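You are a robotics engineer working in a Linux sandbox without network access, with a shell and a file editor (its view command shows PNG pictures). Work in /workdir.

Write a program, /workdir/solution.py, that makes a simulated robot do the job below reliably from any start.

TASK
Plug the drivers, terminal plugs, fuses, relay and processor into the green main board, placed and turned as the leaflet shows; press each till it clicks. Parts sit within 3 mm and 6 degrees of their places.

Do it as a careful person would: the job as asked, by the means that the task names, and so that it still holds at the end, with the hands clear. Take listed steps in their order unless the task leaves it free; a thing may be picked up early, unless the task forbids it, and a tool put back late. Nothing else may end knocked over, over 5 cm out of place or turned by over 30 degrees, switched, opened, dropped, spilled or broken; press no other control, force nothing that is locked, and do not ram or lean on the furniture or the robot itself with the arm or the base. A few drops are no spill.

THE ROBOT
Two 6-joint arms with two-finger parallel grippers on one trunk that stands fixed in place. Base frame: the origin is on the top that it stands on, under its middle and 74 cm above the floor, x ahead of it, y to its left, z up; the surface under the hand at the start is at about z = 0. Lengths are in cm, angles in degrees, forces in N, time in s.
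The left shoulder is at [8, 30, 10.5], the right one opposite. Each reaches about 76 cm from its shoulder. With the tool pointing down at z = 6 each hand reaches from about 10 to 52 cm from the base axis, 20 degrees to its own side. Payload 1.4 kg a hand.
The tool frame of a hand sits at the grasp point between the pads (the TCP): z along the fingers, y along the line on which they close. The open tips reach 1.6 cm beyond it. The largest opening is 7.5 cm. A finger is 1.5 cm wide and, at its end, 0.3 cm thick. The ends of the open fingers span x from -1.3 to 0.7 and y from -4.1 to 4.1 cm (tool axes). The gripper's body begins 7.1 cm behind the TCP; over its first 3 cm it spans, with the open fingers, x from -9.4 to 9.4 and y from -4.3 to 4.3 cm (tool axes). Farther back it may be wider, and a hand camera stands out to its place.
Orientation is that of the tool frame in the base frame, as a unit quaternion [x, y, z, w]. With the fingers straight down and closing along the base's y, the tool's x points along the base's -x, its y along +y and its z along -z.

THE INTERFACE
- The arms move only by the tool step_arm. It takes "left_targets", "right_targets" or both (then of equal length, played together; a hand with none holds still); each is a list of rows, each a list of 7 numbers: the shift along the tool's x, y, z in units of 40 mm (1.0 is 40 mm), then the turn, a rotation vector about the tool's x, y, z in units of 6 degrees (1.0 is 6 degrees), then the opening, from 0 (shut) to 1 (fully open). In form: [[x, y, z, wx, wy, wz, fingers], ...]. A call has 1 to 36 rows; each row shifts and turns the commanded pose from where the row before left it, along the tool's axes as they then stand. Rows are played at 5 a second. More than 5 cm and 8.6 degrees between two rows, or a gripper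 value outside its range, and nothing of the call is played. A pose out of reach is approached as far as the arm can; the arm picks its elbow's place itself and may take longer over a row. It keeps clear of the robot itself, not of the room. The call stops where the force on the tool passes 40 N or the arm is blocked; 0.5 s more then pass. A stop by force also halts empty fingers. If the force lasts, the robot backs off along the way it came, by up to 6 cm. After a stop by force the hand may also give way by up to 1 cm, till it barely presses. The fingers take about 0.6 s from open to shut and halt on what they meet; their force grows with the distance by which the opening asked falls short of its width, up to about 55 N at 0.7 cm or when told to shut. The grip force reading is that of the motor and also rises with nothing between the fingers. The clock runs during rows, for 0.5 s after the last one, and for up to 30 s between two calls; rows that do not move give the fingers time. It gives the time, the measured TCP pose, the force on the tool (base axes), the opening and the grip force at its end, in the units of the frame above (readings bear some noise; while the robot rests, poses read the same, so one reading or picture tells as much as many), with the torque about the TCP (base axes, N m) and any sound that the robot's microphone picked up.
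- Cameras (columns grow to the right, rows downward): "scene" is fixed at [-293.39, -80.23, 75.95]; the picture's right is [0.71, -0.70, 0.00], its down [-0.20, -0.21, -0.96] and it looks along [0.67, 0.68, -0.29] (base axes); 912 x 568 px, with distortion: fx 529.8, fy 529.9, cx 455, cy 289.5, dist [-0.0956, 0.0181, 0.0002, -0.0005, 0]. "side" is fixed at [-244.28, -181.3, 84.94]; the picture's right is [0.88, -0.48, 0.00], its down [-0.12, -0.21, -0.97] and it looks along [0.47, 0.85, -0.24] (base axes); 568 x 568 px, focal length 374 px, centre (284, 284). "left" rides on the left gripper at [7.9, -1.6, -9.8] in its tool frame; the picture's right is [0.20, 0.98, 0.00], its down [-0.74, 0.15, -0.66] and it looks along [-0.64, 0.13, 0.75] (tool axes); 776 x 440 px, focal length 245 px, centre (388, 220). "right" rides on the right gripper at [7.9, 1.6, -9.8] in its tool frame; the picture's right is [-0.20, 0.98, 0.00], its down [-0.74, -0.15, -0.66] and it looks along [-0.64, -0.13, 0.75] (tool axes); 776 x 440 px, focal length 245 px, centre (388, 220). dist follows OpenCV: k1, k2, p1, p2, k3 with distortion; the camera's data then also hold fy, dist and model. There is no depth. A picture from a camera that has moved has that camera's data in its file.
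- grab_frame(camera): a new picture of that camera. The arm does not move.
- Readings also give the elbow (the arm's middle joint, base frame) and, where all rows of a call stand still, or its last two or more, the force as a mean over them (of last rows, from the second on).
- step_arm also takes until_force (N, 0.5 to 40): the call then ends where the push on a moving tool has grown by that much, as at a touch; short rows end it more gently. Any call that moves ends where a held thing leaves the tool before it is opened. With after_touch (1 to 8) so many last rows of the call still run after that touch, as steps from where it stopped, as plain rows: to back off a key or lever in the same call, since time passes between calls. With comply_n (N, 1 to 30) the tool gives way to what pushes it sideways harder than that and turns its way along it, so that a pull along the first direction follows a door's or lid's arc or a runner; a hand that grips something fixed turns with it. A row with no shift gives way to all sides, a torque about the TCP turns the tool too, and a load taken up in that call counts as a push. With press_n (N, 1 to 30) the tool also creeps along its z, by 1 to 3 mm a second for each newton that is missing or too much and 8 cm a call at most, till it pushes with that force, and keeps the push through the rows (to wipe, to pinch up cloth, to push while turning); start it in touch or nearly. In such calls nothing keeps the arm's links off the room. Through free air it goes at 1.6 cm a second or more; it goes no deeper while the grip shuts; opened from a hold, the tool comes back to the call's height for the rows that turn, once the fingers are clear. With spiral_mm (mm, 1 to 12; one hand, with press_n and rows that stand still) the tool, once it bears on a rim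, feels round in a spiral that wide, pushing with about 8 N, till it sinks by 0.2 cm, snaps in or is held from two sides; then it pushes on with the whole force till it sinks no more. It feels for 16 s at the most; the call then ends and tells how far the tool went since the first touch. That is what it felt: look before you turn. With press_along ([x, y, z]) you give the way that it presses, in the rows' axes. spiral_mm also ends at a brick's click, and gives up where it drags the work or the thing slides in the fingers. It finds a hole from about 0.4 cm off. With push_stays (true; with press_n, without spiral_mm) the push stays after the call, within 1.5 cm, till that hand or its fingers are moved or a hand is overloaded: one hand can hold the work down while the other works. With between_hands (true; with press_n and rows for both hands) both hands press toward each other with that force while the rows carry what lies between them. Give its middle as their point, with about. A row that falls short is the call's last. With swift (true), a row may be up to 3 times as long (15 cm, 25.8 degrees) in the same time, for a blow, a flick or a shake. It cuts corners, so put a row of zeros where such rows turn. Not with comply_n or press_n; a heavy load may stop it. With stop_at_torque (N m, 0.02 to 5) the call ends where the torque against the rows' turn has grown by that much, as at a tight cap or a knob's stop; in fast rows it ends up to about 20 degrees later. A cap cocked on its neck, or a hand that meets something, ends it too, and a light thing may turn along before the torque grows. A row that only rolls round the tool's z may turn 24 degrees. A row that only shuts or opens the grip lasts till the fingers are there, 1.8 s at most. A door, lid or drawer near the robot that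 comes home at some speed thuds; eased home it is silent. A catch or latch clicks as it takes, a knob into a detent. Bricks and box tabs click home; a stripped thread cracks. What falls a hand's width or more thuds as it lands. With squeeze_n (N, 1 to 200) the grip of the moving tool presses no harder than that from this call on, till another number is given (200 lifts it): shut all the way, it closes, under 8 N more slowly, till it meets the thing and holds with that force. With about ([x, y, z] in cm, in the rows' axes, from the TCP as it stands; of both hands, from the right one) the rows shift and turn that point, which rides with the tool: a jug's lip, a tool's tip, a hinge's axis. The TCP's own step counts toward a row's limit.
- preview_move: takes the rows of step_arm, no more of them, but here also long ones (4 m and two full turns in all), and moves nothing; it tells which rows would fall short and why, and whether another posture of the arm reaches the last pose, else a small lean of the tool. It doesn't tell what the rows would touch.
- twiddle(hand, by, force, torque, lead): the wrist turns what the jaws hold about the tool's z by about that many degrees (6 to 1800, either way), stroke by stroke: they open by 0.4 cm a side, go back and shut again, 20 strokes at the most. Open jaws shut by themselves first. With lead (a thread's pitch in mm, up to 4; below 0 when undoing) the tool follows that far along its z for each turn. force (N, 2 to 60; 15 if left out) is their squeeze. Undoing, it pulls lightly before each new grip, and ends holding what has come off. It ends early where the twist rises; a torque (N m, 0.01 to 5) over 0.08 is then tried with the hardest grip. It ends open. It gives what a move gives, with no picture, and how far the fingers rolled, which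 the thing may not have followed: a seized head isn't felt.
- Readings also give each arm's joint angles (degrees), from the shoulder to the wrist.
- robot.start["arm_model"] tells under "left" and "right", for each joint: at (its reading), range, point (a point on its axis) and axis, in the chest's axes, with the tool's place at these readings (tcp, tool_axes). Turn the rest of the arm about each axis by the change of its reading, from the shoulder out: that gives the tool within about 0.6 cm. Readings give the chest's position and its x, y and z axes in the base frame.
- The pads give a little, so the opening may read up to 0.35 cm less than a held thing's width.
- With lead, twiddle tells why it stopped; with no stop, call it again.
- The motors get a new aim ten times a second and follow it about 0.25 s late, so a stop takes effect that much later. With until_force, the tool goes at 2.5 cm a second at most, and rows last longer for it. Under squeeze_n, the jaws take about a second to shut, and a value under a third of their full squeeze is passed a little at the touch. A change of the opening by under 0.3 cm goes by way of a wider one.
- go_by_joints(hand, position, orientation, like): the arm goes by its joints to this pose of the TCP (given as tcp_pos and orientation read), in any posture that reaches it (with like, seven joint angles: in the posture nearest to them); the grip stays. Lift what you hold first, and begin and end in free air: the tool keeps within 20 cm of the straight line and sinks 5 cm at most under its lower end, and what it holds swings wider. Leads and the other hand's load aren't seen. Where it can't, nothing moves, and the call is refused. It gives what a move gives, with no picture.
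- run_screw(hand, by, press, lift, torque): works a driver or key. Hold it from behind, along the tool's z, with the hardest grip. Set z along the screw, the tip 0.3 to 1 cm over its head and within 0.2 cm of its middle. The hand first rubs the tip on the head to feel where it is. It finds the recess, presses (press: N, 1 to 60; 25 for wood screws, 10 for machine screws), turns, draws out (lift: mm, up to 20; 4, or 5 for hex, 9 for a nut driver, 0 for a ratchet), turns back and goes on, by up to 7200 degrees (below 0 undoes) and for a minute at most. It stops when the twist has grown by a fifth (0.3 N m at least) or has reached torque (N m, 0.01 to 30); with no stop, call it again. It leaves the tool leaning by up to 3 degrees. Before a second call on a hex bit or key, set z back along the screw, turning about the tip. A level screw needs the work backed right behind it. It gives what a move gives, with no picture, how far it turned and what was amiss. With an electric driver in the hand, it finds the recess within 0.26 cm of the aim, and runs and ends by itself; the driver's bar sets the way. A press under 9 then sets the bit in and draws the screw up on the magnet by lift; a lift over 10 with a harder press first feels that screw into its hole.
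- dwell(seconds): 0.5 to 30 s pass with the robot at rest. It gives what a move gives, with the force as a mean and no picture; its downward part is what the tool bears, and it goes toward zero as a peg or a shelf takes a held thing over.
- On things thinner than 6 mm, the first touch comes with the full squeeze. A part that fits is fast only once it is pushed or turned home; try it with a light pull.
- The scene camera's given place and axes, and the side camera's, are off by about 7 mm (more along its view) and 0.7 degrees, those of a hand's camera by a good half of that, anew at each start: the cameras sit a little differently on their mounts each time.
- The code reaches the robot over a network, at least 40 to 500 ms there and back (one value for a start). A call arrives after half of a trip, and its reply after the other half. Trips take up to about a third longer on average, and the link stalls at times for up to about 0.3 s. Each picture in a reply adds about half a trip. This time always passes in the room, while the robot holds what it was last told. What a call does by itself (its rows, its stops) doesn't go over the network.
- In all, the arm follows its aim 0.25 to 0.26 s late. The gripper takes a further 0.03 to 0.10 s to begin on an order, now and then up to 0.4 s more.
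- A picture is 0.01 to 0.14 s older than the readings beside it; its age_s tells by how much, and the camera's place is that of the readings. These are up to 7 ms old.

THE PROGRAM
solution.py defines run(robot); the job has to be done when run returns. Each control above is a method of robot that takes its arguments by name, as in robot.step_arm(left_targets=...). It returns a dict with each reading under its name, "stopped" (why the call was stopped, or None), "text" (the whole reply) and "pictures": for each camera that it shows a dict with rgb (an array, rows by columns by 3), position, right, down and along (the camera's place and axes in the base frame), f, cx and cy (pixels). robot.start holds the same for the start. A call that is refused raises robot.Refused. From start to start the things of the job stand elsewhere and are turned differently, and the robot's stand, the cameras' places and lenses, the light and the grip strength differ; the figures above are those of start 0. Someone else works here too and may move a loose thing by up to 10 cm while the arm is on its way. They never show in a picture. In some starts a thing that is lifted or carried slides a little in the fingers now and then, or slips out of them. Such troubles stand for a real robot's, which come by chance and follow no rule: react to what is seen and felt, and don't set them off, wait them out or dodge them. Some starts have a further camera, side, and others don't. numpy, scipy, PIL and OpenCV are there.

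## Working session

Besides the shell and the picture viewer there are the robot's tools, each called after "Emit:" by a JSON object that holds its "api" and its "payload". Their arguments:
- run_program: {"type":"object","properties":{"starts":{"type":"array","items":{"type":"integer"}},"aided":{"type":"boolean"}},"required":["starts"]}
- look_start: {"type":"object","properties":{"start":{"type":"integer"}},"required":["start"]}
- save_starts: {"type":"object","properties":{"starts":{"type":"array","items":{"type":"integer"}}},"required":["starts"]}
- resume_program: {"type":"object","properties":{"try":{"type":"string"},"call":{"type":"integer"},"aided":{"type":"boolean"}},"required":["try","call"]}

Start 0 reads:
t: 0.0
left_tcp_pos: [39.46, 29.7, 11.39]
left_orientation: [-0.001, 1.0, -0.001, -0.017]
left_ft_force: [-0.6, -0.1, 0.6]
left_ft_torque: [0.06, -0.01, -0.05]
left_grip_width: 7.49
left_finger_force: 0.1
left_joint angles: [0.4, 25.8, 0.0, 75.7, 80.4, 89.8, 0.5]
left_elbow: [19.45, 29.86, 34.18]
right_tcp_pos: [30.71, -29.69, 12.11]
right_orientation: [-0.001, 1.0, 0.003, -0.011]
right_ft_force: [-0.3, -0.3, -0.7]
right_ft_torque: [-0.01, -0.03, -0.02]
right_grip_width: 7.54
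right_finger_force: 0.0
right_joint angles: [0.5, 5.2, 0.0, 100.3, 75.7, 89.7, 0.3]
right_elbow: [10.19, -29.94, 36.74]
chest position: [-0.0, -0.02, 10.49]
chest axes: [[1.0, 0.0, 0.0], [0.0, 1.0, 0.0], [0.0, 0.0, 1.0]]
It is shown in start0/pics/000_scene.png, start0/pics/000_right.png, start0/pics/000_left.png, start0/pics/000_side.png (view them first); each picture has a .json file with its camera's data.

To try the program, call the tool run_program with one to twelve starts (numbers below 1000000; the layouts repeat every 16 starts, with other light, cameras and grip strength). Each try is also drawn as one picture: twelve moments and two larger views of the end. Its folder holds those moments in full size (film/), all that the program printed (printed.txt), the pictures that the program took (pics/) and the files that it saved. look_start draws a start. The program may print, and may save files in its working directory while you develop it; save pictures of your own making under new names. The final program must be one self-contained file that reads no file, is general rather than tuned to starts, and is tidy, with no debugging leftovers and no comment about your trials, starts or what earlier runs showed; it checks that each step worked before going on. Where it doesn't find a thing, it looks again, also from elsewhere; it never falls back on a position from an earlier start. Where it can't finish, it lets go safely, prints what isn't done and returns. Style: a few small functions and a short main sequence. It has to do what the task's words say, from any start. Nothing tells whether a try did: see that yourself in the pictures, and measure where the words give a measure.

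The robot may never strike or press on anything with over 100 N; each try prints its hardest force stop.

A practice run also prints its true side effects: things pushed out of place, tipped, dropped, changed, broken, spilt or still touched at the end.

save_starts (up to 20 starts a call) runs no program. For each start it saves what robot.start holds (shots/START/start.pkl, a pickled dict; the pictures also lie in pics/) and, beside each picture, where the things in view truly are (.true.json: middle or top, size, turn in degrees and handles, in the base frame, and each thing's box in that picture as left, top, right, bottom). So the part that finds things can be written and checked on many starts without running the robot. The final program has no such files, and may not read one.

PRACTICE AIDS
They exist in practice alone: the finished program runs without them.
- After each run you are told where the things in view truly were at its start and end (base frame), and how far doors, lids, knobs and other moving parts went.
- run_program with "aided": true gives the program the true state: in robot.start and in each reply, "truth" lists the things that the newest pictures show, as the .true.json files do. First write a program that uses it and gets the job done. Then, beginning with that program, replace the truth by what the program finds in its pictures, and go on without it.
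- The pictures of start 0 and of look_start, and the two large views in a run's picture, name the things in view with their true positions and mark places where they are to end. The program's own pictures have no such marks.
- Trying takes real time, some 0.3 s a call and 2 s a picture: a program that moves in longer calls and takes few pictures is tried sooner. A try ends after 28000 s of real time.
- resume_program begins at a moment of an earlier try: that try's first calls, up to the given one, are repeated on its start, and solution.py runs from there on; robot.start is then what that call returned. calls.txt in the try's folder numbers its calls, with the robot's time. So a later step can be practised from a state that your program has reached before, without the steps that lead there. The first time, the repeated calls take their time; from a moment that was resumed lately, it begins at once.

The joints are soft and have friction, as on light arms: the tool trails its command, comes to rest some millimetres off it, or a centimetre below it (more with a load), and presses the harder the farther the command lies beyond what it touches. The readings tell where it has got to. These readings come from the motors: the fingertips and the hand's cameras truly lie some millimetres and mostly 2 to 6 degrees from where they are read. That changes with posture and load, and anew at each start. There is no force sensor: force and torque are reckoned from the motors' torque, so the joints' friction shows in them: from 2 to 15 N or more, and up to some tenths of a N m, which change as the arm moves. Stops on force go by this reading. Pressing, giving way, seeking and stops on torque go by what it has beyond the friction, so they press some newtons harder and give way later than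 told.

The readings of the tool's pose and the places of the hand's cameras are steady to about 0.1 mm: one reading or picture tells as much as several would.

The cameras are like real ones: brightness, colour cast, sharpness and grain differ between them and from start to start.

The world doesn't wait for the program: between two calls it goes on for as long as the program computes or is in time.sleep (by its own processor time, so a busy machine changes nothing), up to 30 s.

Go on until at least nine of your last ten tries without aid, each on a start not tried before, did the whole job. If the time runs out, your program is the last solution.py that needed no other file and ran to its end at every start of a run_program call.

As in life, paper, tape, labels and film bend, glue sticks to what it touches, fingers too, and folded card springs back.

```bash
cd /workdir; ls -laR . | head -50; nproc; free -g; python3 -c "import cv2, scipy, numpy; print(cv2.__version__, scipy.__version__, numpy.__version__)"; for f in start0/pics/*.json; do echo $f; cat $f; echo; done
```

```text
.:
total 16
drwxr-xr-x  4 agent agent 4096 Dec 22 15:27 .
drwxr-xr-x 22 root  root  4096 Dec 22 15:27 ..
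drwxr-xr-x  2 agent agent 4096 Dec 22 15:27 pics
drwxr-xr-x  3 agent agent 4096 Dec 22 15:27 start0

./pics:
total 8
drwxr-xr-x 2 agent agent 4096 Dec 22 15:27 .
drwxr-xr-x 4 agent agent 4096 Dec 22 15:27 ..

./start0:
total 12
drwxr-xr-x 3 agent agent 4096 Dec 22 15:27 .
drwxr-xr-x 4 agent agent 4096 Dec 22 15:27 ..
drwxr-xr-x 2 agent agent 4096 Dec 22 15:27 pics

./start0/pics:
total 1888
drwxr-xr-x 2 agent agent   4096 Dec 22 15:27 .
drwxr-xr-x 3 agent agent   4096 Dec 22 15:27 ..
-rw-r--r-- 1 agent agent    194 Jan  1  1970 000_left.json
-rw-r--r-- 1 agent agent 431952 Jan  1  1970 000_left.png
-rw-r--r-- 1 agent agent    197 Jan  1  1970 000_right.json
-rw-r--r-- 1 agent agent 391608 Jan  1  1970 000_right.png
-rw-r--r-- 1 agent agent    276 Jan  1  1970 000_scene.json
-rw-r--r-- 1 agent agent 617549 Jan  1  1970 000_scene.png
-rw-r--r-- 1 agent agent    197 Jan  1  1970 000_side.json
-rw-r--r-- 1 agent agent 460711 Jan  1  1970 000_side.png
2
               total        used        free      shared  buff/cache   available
Mem:               3           0           3           0           0           3
Swap:              0           0           0
4.12.0 1.16.1 2.3.5
start0/pics/000_left.json
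{"position": [31.96, 28.06, 21.44], "right": [-0.2041, 0.9789, 0.0023], "down": [0.7614, 0.1573, 0.629], "along": [0.6153, 0.1302, -0.7774], "f": 244.6, "cx": 388.0, "cy": 220.0, "age_s": 0.045}
start0/pics/000_right.json
{"position": [23.09, -28.12, 22.07], "right": [0.2008, 0.9796, -0.0026], "down": [0.7537, -0.1527, 0.6392], "along": [0.6258, -0.1303, -0.769], "f": 244.6, "cx": 388.0, "cy": 220.0, "age_s": 0.035}
start0/pics/000_scene.json
{"position": [-293.39, -80.23, 75.95], "right": [0.7144, -0.6998, 0.0], "down": [-0.2049, -0.2092, -0.9562], "along": [0.6691, 0.683, -0.2929], "f": 529.8, "cx": 455.0, "cy": 289.5, "fy": 529.9, "dist": [-0.0956, 0.0181, 0.0002, -0.0005, 0], "model": "radial", "age_s": 0.033}
start0/pics/000_side.json
{"position": [-244.28, -181.3, 84.94], "right": [0.876, -0.4823, 0.0], "down": [-0.1169, -0.2124, -0.9702], "along": [0.4679, 0.8499, -0.2425], "f": 374.1, "cx": 284.0, "cy": 284.0, "age_s": 0.048}
```

View /workdir/start0/pics/000_scene.png

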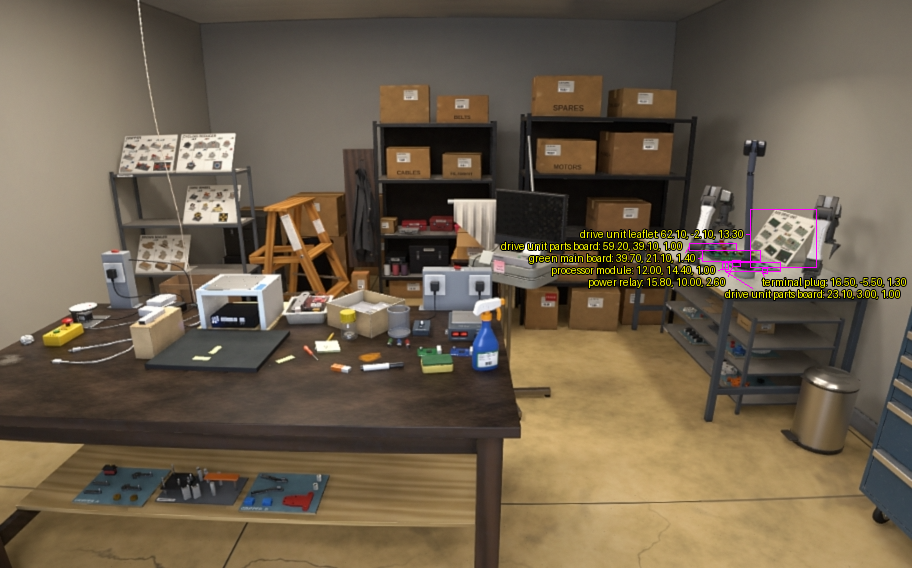

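View /workdir/start0/pics/000_right.png

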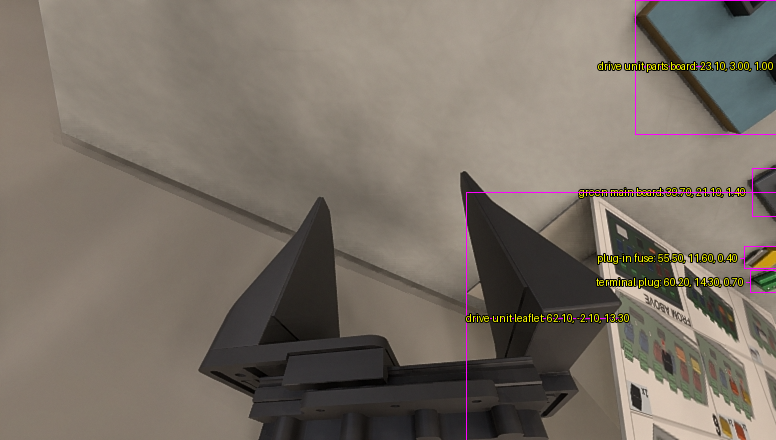

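View /workdir/start0/pics/000_left.png

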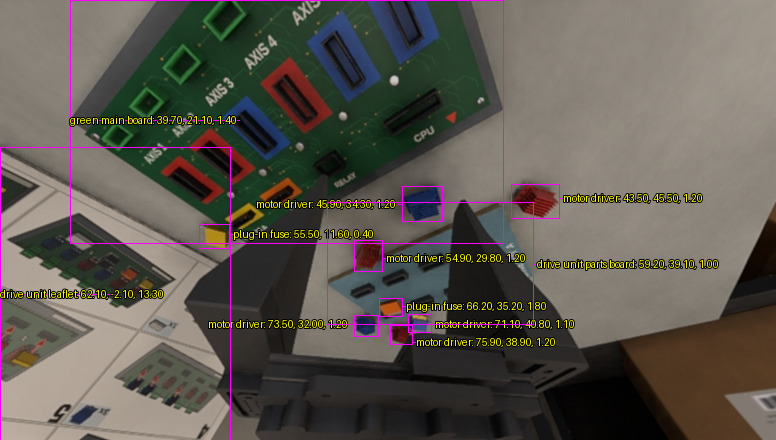

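View /workdir/start0/pics/000_side.png

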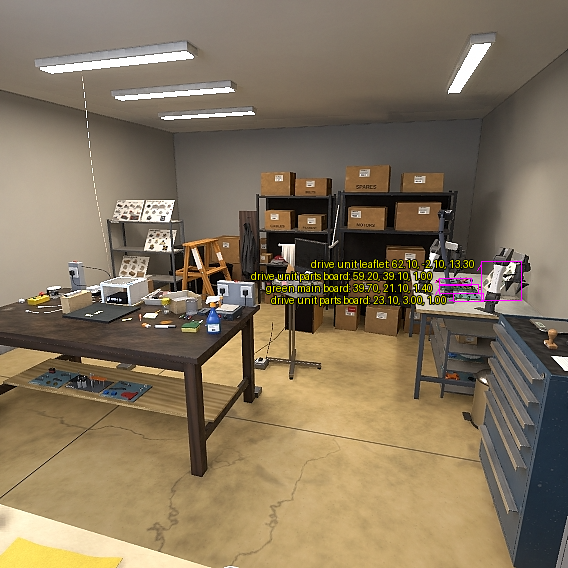

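Emit:
{"api": "save_starts", "payload": {"starts": [0,1,2,3,4,5,6,7,8,9,10,11,12,13,14,15]}}

```text
shots/0: start.pkl, pics/000_scene.true.json, pics/000_right.true.json, pics/000_left.true.json, pics/000_side.true.json
shots/1: start.pkl, pics/000_scene.true.json, pics/000_right.true.json, pics/000_left.true.json, pics/000_side.true.json
shots/2: start.pkl, pics/000_scene.true.json, pics/000_right.true.json, pics/000_left.true.json, pics/000_side.true.json
shots/3: start.pkl, pics/000_scene.true.json, pics/000_right.true.json, pics/000_left.true.json, pics/000_side.true.json
shots/4: start.pkl, pics/000_scene.true.json, pics/000_right.true.json, pics/000_left.true.json, pics/000_side.true.json
shots/5: start.pkl, pics/000_scene.true.json, pics/000_right.true.json, pics/000_left.true.json, pics/000_side.true.json
shots/6: start.pkl, pics/000_scene.true.json, pics/000_right.true.json, pics/000_left.true.json, pics/000_side.true.json
shots/7: start.pkl, pics/000_scene.true.json, pics/000_right.true.json, pics/000_left.true.json, pics/000_side.true.json
shots/8: start.pkl, pics/000_scene.true.json, pics/000_right.true.json, pics/000_left.true.json, pics/000_side.true.json
shots/9: start.pkl, pics/000_scene.true.json, pics/000_right.true.json, pics/000_left.true.json, pics/000_side.true.json
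shots/10: start.pkl, pics/000_scene.true.json, pics/000_right.true.json, pics/000_left.true.json, pics/000_side.true.json
shots/11: start.pkl, pics/000_scene.true.json, pics/000_right.true.json, pics/000_left.true.json, pics/000_side.true.json
shots/12: start.pkl, pics/000_scene.true.json, pics/000_right.true.json, pics/000_left.true.json, pics/000_side.true.json
shots/13: start.pkl, pics/000_scene.true.json, pics/000_right.true.json, pics/000_left.true.json, pics/000_side.true.json
shots/14: start.pkl, pics/000_scene.true.json, pics/000_right.true.json, pics/000_left.true.json, pics/000_side.true.json
shots/15: start.pkl, pics/000_scene.true.json, pics/000_right.true.json, pics/000_left.true.json, pics/000_side.true.json
```

Emit:
{"api": "look_start", "payload": {"start": 1}}

```text
t: 0.0
left_tcp_pos: [18.77, 62.96, 10.81]
left_orientation: [-0.003, 1.0, 0.01, -0.001]
left_ft_force: [-0.4, -0.1, 0.4]
left_ft_torque: [0.0, -0.01, 0.01]
left_grip_width: 7.49
left_finger_force: 0.0
left_joint angles: [-62.2, 21.2, 0.0, 83.2, 74.7, 90.6, -62.0]
left_elbow: [11.51, 40.33, 35.17]
right_tcp_pos: [38.76, -22.06, 11.76]
right_orientation: [0.0, 1.0, -0.001, -0.017]
right_ft_force: [-0.7, -0.6, -0.4]
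right_ft_torque: [0.0, 0.0, -0.03]
right_grip_width: 7.48
right_finger_force: 0.1
right_joint angles: [11.9, 26.2, 0.0, 74.3, 81.5, 89.7, 11.9]
right_elbow: [19.33, -27.25, 34.02]
chest position: [0.01, 0.0, 10.51]
chest axes: [[1.0, 0.0, 0.0], [0.0, 1.0, 0.0], [0.0, 0.0, 1.0]]
pictures: runs/002_start1/pics/000_scene.png, runs/002_start1/pics/000_right.png, runs/002_start1/pics/000_left.png, runs/002_start1/pics/000_side.png
```

```bash
cd /workdir; ls shots/0 shots/0/pics; for f in shots/0/pics/*.true.json; do echo $f; cat $f; echo; done; python3 -c "
import pickle
s=pickle.load(open('shots/0/start.pkl','rb'))
for k,v in s.items():
    if k=='pictures':
        for c,p in v.items(): print(c,{a:(b.shape if a=='rgb' else b) for a,b in p.items()})
    else: print(repr(k),v)
"
```

```text
shots/0:
pics
start.pkl

shots/0/pics:
000_left.json
000_left.png
000_left.true.json
000_right.json
000_right.png
000_right.true.json
000_scene.json
000_scene.png
000_scene.true.json
000_side.json
000_side.png
000_side.true.json
shots/0/pics/000_left.true.json
{"time_s": 0.0, "things": [{"name": "green main board", "centre": [39.7, 21.1, 1.4], "size": [30.0, 18.0, 2.7], "yaw": 133.0, "tilt": 0, "foot_top_z": [0.0, 2.7], "box": [70, 0, 503, 243]}, {"name": "motor driver", "centre": [43.5, 45.5, 1.2], "size": [2.4, 3.6, 2.4], "yaw": -7.0, "tilt": 0, "foot_top_z": [0.0, 2.5], "box": [511, 184, 559, 218]}, {"name": "motor driver", "centre": [54.9, 29.8, 1.2], "size": [2.4, 3.6, 2.4], "yaw": -103.0, "tilt": 0, "foot_top_z": [0.0, 2.5], "box": [354, 240, 382, 271]}, {"name": "motor driver", "centre": [45.9, 34.3, 1.2], "size": [2.4, 3.6, 2.4], "yaw": -149.0, "tilt": 0, "foot_top_z": [0.0, 2.5], "box": [402, 186, 442, 221]}, {"name": "motor driver", "centre": [75.9, 38.9, 1.2], "size": [2.4, 3.6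, 2.4], "yaw": -29.0, "tilt": 0, "foot_top_z": [0.0, 2.5], "box": [390, 325, 412, 344]}, {"name": "motor driver", "centre": [73.5, 32.0, 1.2], "size": [2.4, 3.6, 2.4], "yaw": 137.0, "tilt": 0, "foot_top_z": [0.0, 2.5], "box": [354, 315, 378, 336]}, {"name": "motor driver", "centre": [71.1, 40.8, 1.1], "size": [2.4, 3.6, 2.4], "yaw": 171.0, "tilt": 37, "foot_top_z": [-0.6, 2.8], "box": [408, 314, 431, 332]}, {"name": "terminal plug", "centre": [16.5, -5.5, 1.3], "size": [2.2, 1.4, 2.6], "yaw": 104.0, "tilt": 0, "foot_top_z": [0.0, 2.6]}, {"name": "terminal plug", "centre": [60.2, 14.3, 0.7], "size": [2.2, 1.4, 2.6], "yaw": -49.0, "tilt": 90, "foot_top_z": [0.0, 1.4]}, {"name": "plug-in fuse", "centre": [55.5, 11.6, 0.4], "size": [2.9, 0.9, 2.9], "yaw": 167.0, "tilt": 90, "foot_top_z": [0.0, 0.9], "box": [199, 224, 229, 248]}, {"name": "plug-in fuse", "centre": [66.2, 35.2, 1.8], "size": [2.9, 0.9, 2.9], "yaw": -55.0, "tilt": 105, "foot_top_z": [1.0, 2.6], "box": [379, 298, 402, 316]}, {"name": "power relay", "centre": [15.8, 10.0, 2.6], "size": [2.8, 2.8, 3.2], "yaw": 153.0, "tilt": 0, "foot_top_z": [1.0, 4.3]}, {"name": "processor module", "centre": [12.0, 14.4, 1.0], "size": [5.2, 3.4, 2.0], "yaw": -156.0, "tilt": 0, "foot_top_z": [0.0, 2.1]}, {"name": "drive unit parts board", "centre": [59.2, 39.1, 1.0], "size": [15.0, 25.0, 1.9], "yaw": -135.0, "tilt": 0, "foot_top_z": [0.0, 1.9], "box": [327, 202, 533, 324]}, {"name": "drive unit parts board", "centre": [23.1, 3.0, 1.0], "size": [15.0, 25.0, 1.9], "yaw": -135.0, "tilt": 0, "foot_top_z": [0.0, 1.9]}, {"name": "drive unit leaflet", "centre": [62.1, -2.1, 13.3], "size": [42.0, 19.3, 26.5], "yaw": -133.0, "tilt": 0, "foot_top_z": [0.0, 26.5], "box": [0, 147, 230, 440]}]}
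shots/0/pics/000_right.true.json
{"time_s": 0.0, "things": [{"name": "green main board", "centre": [39.7, 21.1, 1.4], "size": [30.0, 18.0, 2.7], "yaw": 133.0, "tilt": 0, "foot_top_z": [0.0, 2.7], "box": [752, 168, 776, 216]}, {"name": "motor driver", "centre": [43.5, 45.5, 1.2], "size": [2.4, 3.6, 2.4], "yaw": -7.0, "tilt": 0, "foot_top_z": [0.0, 2.5]}, {"name": "motor driver", "centre": [54.9, 29.8, 1.2], "size": [2.4, 3.6, 2.4], "yaw": -103.0, "tilt": 0, "foot_top_z": [0.0, 2.5]}, {"name": "motor driver", "centre": [45.9, 34.3, 1.2], "size": [2.4, 3.6, 2.4], "yaw": -149.0, "tilt": 0, "foot_top_z": [0.0, 2.5]}, {"name": "motor driver", "centre": [75.9, 38.9, 1.2], "size": [2.4, 3.6, 2.4], "yaw": -29.0, "tilt": 0, "foot_top_z": [0.0, 2.5]}, {"name": "motor driver", "centre": [73.5, 32.0, 1.2], "size": [2.4, 3.6, 2.4], "yaw": 137.0, "tilt": 0, "foot_top_z": [0.0, 2.5]}, {"name": "motor driver", "centre": [71.1, 40.8, 1.1], "size": [2.4, 3.6, 2.4], "yaw": 171.0, "tilt": 37, "foot_top_z": [-0.6, 2.8]}, {"name": "terminal plug", "centre": [16.5, -5.5, 1.3], "size": [2.2, 1.4, 2.6], "yaw": 104.0, "tilt": 0, "foot_top_z": [0.0, 2.6]}, {"name": "terminal plug", "centre": [60.2, 14.3, 0.7], "size": [2.2, 1.4, 2.6], "yaw": -49.0, "tilt": 90, "foot_top_z": [0.0, 1.4], "box": [750, 270, 776, 292]}, {"name": "plug-in fuse", "centre": [55.5, 11.6, 0.4], "size": [2.9, 0.9, 2.9], "yaw": 167.0, "tilt": 90, "foot_top_z": [0.0, 0.9], "box": [744, 246, 776, 268]}, {"name": "plug-in fuse", "centre": [66.2, 35.2, 1.8], "size": [2.9, 0.9, 2.9], "yaw": -55.0, "tilt": 105, "foot_top_z": [1.0, 2.6]}, {"name": "power relay", "centre": [15.8, 10.0, 2.6], "size": [2.8, 2.8, 3.2], "yaw": 153.0, "tilt": 0, "foot_top_z": [1.0, 4.3]}, {"name": "processor module", "centre": [12.0, 14.4, 1.0], "size": [5.2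, 3.4, 2.0], "yaw": -156.0, "tilt": 0, "foot_top_z": [0.0, 2.1]}, {"name": "drive unit parts board", "centre": [59.2, 39.1, 1.0], "size": [15.0, 25.0, 1.9], "yaw": -135.0, "tilt": 0, "foot_top_z": [0.0, 1.9]}, {"name": "drive unit parts board", "centre": [23.1, 3.0, 1.0], "size": [15.0, 25.0, 1.9], "yaw": -135.0, "tilt": 0, "foot_top_z": [0.0, 1.9], "box": [635, 0, 776, 134]}, {"name": "drive unit leaflet", "centre": [62.1, -2.1, 13.3], "size": [42.0, 19.3, 26.5], "yaw": -133.0, "tilt": 0, "foot_top_z": [0.0, 26.5], "box": [466, 192, 776, 440]}]}
shots/0/pics/000_scene.true.json
{"time_s": 0.0, "things": [{"name": "green main board", "centre": [39.7, 21.1, 1.4], "size": [30.0, 18.0, 2.7], "yaw": 133.0, "tilt": 0, "foot_top_z": [0.0, 2.7], "box": [702, 250, 760, 261]}, {"name": "motor driver", "centre": [43.5, 45.5, 1.2], "size": [2.4, 3.6, 2.4], "yaw": -7.0, "tilt": 0, "foot_top_z": [0.0, 2.5]}, {"name": "motor driver", "centre": [54.9, 29.8, 1.2], "size": [2.4, 3.6, 2.4], "yaw": -103.0, "tilt": 0, "foot_top_z": [0.0, 2.5]}, {"name": "motor driver", "centre": [45.9, 34.3, 1.2], "size": [2.4, 3.6, 2.4], "yaw": -149.0, "tilt": 0, "foot_top_z": [0.0, 2.5]}, {"name": "motor driver", "centre": [75.9, 38.9, 1.2], "size": [2.4, 3.6, 2.4], "yaw": -29.0, "tilt": 0, "foot_top_z": [0.0, 2.5]}, {"name": "motor driver", "centre": [73.5, 32.0, 1.2], "size": [2.4, 3.6, 2.4], "yaw": 137.0, "tilt": 0, "foot_top_z": [0.0, 2.5]}, {"name": "motor driver", "centre": [71.1, 40.8, 1.1], "size": [2.4, 3.6, 2.4], "yaw": 171.0, "tilt": 37, "foot_top_z": [-0.6, 2.8]}, {"name": "terminal plug", "centre": [16.5, -5.5, 1.3], "size": [2.2, 1.4, 2.6], "yaw": 104.0, "tilt": 0, "foot_top_z": [0.0, 2.6], "box": [762, 268, 767, 273]}, {"name": "terminal plug", "centre": [60.2, 14.3, 0.7], "size": [2.2, 1.4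, 2.6], "yaw": -49.0, "tilt": 90, "foot_top_z": [0.0, 1.4]}, {"name": "plug-in fuse", "centre": [55.5, 11.6, 0.4], "size": [2.9, 0.9, 2.9], "yaw": 167.0, "tilt": 90, "foot_top_z": [0.0, 0.9]}, {"name": "plug-in fuse", "centre": [66.2, 35.2, 1.8], "size": [2.9, 0.9, 2.9], "yaw": -55.0, "tilt": 105, "foot_top_z": [1.0, 2.6]}, {"name": "power relay", "centre": [15.8, 10.0, 2.6], "size": [2.8, 2.8, 3.2], "yaw": 153.0, "tilt": 0, "foot_top_z": [1.0, 4.3], "box": [732, 260, 740, 266]}, {"name": "processor module", "centre": [12.0, 14.4, 1.0], "size": [5.2, 3.4, 2.0], "yaw": -156.0, "tilt": 0, "foot_top_z": [0.0, 2.1], "box": [722, 262, 728, 269]}, {"name": "drive unit parts board", "centre": [59.2, 39.1, 1.0], "size": [15.0, 25.0, 1.9], "yaw": -135.0, "tilt": 0, "foot_top_z": [0.0, 1.9], "box": [689, 243, 736, 250]}, {"name": "drive unit parts board", "centre": [23.1, 3.0, 1.0], "size": [15.0, 25.0, 1.9], "yaw": -135.0, "tilt": 0, "foot_top_z": [0.0, 1.9], "box": [725, 262, 780, 271]}, {"name": "drive unit leaflet", "centre": [62.1, -2.1, 13.3], "size": [42.0, 19.3, 26.5], "yaw": -133.0, "tilt": 0, "foot_top_z": [0.0, 26.5], "box": [750, 209, 816, 267]}]}
shots/0/pics/000_side.true.json
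{"time_s": 0.0, "things": [{"name": "green main board", "centre": [39.7, 21.1, 1.4], "size": [30.0, 18.0, 2.7], "yaw": 133.0, "tilt": 0, "foot_top_z": [0.0, 2.7], "box": [439, 284, 478, 293]}, {"name": "motor driver", "centre": [43.5, 45.5, 1.2], "size": [2.4, 3.6, 2.4], "yaw": -7.0, "tilt": 0, "foot_top_z": [0.0, 2.5]}, {"name": "motor driver", "centre": [54.9, 29.8, 1.2], "size": [2.4, 3.6, 2.4], "yaw": -103.0, "tilt": 0, "foot_top_z": [0.0, 2.5]}, {"name": "motor driver", "centre": [45.9, 34.3, 1.2], "size": [2.4, 3.6, 2.4], "yaw": -149.0, "tilt": 0, "foot_top_z": [0.0, 2.5]}, {"name": "motor driver", "centre": [75.9, 38.9, 1.2], "size": [2.4, 3.6, 2.4], "yaw": -29.0, "tilt": 0, "foot_top_z": [0.0, 2.5]}, {"name": "motor driver", "centre": [73.5, 32.0, 1.2], "size": [2.4, 3.6, 2.4], "yaw": 137.0, "tilt": 0, "foot_top_z": [0.0, 2.5]}, {"name": "motor driver", "centre": [71.1, 40.8, 1.1], "size": [2.4, 3.6, 2.4], "yaw": 171.0, "tilt": 37, "foot_top_z": [-0.6, 2.8]}, {"name": "terminal plug", "centre": [16.5, -5.5, 1.3], "size": [2.2, 1.4, 2.6], "yaw": 104.0, "tilt": 0, "foot_top_z": [0.0, 2.6]}, {"name": "terminal plug", "centre": [60.2, 14.3, 0.7], "size": [2.2, 1.4, 2.6], "yaw": -49.0, "tilt": 90, "foot_top_z": [0.0, 1.4]}, {"name": "plug-in fuse", "centre": [55.5, 11.6, 0.4], "size": [2.9, 0.9, 2.9], "yaw": 167.0, "tilt": 90, "foot_top_z": [0.0, 0.9]}, {"name": "plug-in fuse", "centre": [66.2, 35.2, 1.8], "size": [2.9, 0.9, 2.9], "yaw": -55.0, "tilt": 105, "foot_top_z": [1.0, 2.6]}, {"name": "power relay", "centre": [15.8, 10.0, 2.6], "size": [2.8, 2.8, 3.2], "yaw": 153.0, "tilt": 0, "foot_top_z": [1.0, 4.3]}, {"name": "processor module", "centre": [12.0, 14.4, 1.0], "size": [5.2, 3.4, 2.0], "yaw": -156.0, "tilt": 0, "foot_top_z": [0.0, 2.1]}, {"name": "drive unit parts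 board", "centre": [59.2, 39.1, 1.0], "size": [15.0, 25.0, 1.9], "yaw": -135.0, "tilt": 0, "foot_top_z": [0.0, 1.9], "box": [439, 278, 471, 285]}, {"name": "drive unit parts board", "centre": [23.1, 3.0, 1.0], "size": [15.0, 25.0, 1.9], "yaw": -135.0, "tilt": 0, "foot_top_z": [0.0, 1.9], "box": [453, 293, 483, 301]}, {"name": "drive unit leaflet", "centre": [62.1, -2.1, 13.3], "size": [42.0, 19.3, 26.5], "yaw": -133.0, "tilt": 0, "foot_top_z": [0.0, 26.5], "box": [481, 261, 521, 300]}]}
'stopped' None
'text' t: 0.0
left_tcp_pos: [39.46, 29.7, 11.39]
left_orientation: [-0.001, 1.0, -0.001, -0.017]
left_ft_force: [-0.6, -0.1, 0.6]
left_ft_torque: [0.06, -0.01, -0.05]
left_grip_width: 7.49
left_finger_force: 0.1
left_joint angles: [0.4, 25.8, 0.0, 75.7, 80.4, 89.8, 0.5]
left_elbow: [19.45, 29.86, 34.18]
right_tcp_pos: [30.71, -29.69, 12.11]
right_orientation: [-0.001, 1.0, 0.003, -0.011]
right_ft_force: [-0.3, -0.3, -0.7]
right_ft_torque: [-0.01, -0.03, -0.02]
right_grip_width: 7.54
right_finger_force: 0.0
right_joint angles: [0.5, 5.2, 0.0, 100.3, 75.7, 89.7, 0.3]
right_elbow: [10.19, -29.94, 36.74]
chest position: [-0.0, -0.02, 10.49]
chest axes: [[1.0, 0.0, 0.0], [0.0, 1.0, 0.0], [0.0, 0.0, 1.0]]
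't' 0.0
'left_tcp_pos' [39.46, 29.7, 11.39]
'left_orientation' [-0.001, 1.0, -0.001, -0.017]
'left_ft_force' [-0.6, -0.1, 0.6]
'left_ft_torque' [0.06, -0.01, -0.05]
'left_grip_width' 7.49
'left_finger_force' 0.1
'left_joint angles' [0.4, 25.8, 0.0, 75.7, 80.4, 89.8, 0.5]
'left_elbow' [19.45, 29.86, 34.18]
'right_tcp_pos' [30.71, -29.69, 12.11]
'right_orientation' [-0.001, 1.0, 0.003, -0.011]
'right_ft_force' [-0.3, -0.3, -0.7]
'right_ft_torque' [-0.01, -0.03, -0.02]
'right_grip_width' 7.54
'right_finger_force' 0.0
'right_joint angles' [0.5, 5.2, 0.0, 100.3, 75.7, 89.7, 0.3]
'right_elbow' [10.19, -29.94, 36.74]
'chest position' [-0.0, -0.02, 10.49]
'chest axes' [[1.0, 0.0, 0.0], [0.0, 1.0, 0.0], [0.0, 0.0, 1.0]]
scene {'position': array([-293.39,  -80.23,   75.95]), 'right': array([ 0.7144, -0.6998,  0.    ]), 'down': array([-0.2049, -0.2092, -0.9562]), 'along': array([ 0.6691,  0.683 , -0.2929]), 'f': 529.8, 'cx': 455.0, 'cy': 289.5, 'fy': 529.9, 'dist': array([-0.0956,  0.0181,  0.0002, -0.0005,  0.    ]), 'model': 'radial', 'age_s': 0.033, 'rgb': (568, 912, 3)}
right {'position': array([ 23.09, -28.12,  22.07]), 'right': array([ 0.2008,  0.9796, -0.0026]), 'down': array([ 0.7537, -0.1527,  0.6392]), 'along': array([ 0.6258, -0.1303, -0.769 ]), 'f': 244.6, 'cx': 388.0, 'cy': 220.0, 'age_s': 0.035, 'rgb': (440, 776, 3)}
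left {'position': array([31.96, 28.06, 21.44]), 'right': array([-0.2041,  0.9789,  0.0023]), 'down': array([0.7614, 0.1573, 0.629 ]), 'along': array([ 0.6153,  0.1302, -0.7774]), 'f': 244.6, 'cx': 388.0, 'cy': 220.0, 'age_s': 0.045, 'rgb': (440, 776, 3)}
side {'position': array([-244.28, -181.3 ,   84.94]), 'right': array([ 0.876 , -0.4823,  0.    ]), 'down': array([-0.1169, -0.2124, -0.9702]), 'along': array([ 0.4679,  0.8499, -0.2425]), 'f': 374.1, 'cx': 284.0, 'cy': 284.0, 'age_s': 0.048, 'rgb': (568, 568, 3)}
'arm_model' {'left': {'at': [0.37, 25.84, 0.0, 75.71, 80.45, 89.84, 0.48], 'range': [[-148.0, 173.0], [-88.0, 118.0], [0.0, 0.0], [2.0, 175.0], [-88.0, 88.0], [2.0, 178.0], [-118.0, 118.0]], 'point': [[6.0, 30.0, -4.09], [8.0, 29.98, 0.0], [8.0, 29.98, 0.0], [19.51, 29.91, 23.76], [44.71, 29.75, 24.74], [48.4, 29.73, 17.21], [44.33, 29.75, 13.82]], 'axis': [[0.0, 0.0, -1.0], [0.0064, 1.0, 0.0], [0.0, 0.0, 0.0], [0.0064, 1.0, 0.0], [0.0064, 1.0, 0.0], [0.9994, -0.0064, -0.0348], [0.0348, 0.0025, 0.9994]], 'slides': [False, False, False, False, False, False, False], 'tcp': [39.48, 29.7, 0.88], 'tool_axes': [[-0.9994, -0.0019, 0.0348], [-0.002, 1.0, -0.0024], [-0.0348, -0.0025, -0.9994]]}, 'right': {'at': [0.48, 5.23, 0.0, 100.27, 75.75, 89.73, 0.33], 'range': [[-148.0, 173.0], [-88.0, 118.0], [0.0, 0.0], [2.0, 175.0], [-88.0, 88.0], [2.0, 178.0], [-118.0, 118.0]], 'point': [[6.0, -30.0, -4.09], [8.0, -29.98, 0.0], [8.0, -29.98, 0.0], [10.41, -29.96, 26.29], [35.62, -29.75, 25.53], [39.41, -29.72, 18.04], [35.38, -29.74, 14.6]], 'axis': [[0.0, 0.0, 1.0], [-0.0083, 1.0, 0.0], [0.0, 0.0, 0.0], [-0.0083, 1.0, 0.0], [-0.0083, 1.0, 0.0], [-0.9997, -0.0083, 0.0219], [-0.0219, 0.0045, -0.9998]], 'slides': [False, False, False, False, False, False, False], 'tcp': [30.7, -29.69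, 1.6], 'tool_axes': [[-0.9998, -0.0025, 0.0219], [-0.0024, 1.0, 0.0046], [-0.0219, 0.0045, -0.9998]]}}
```

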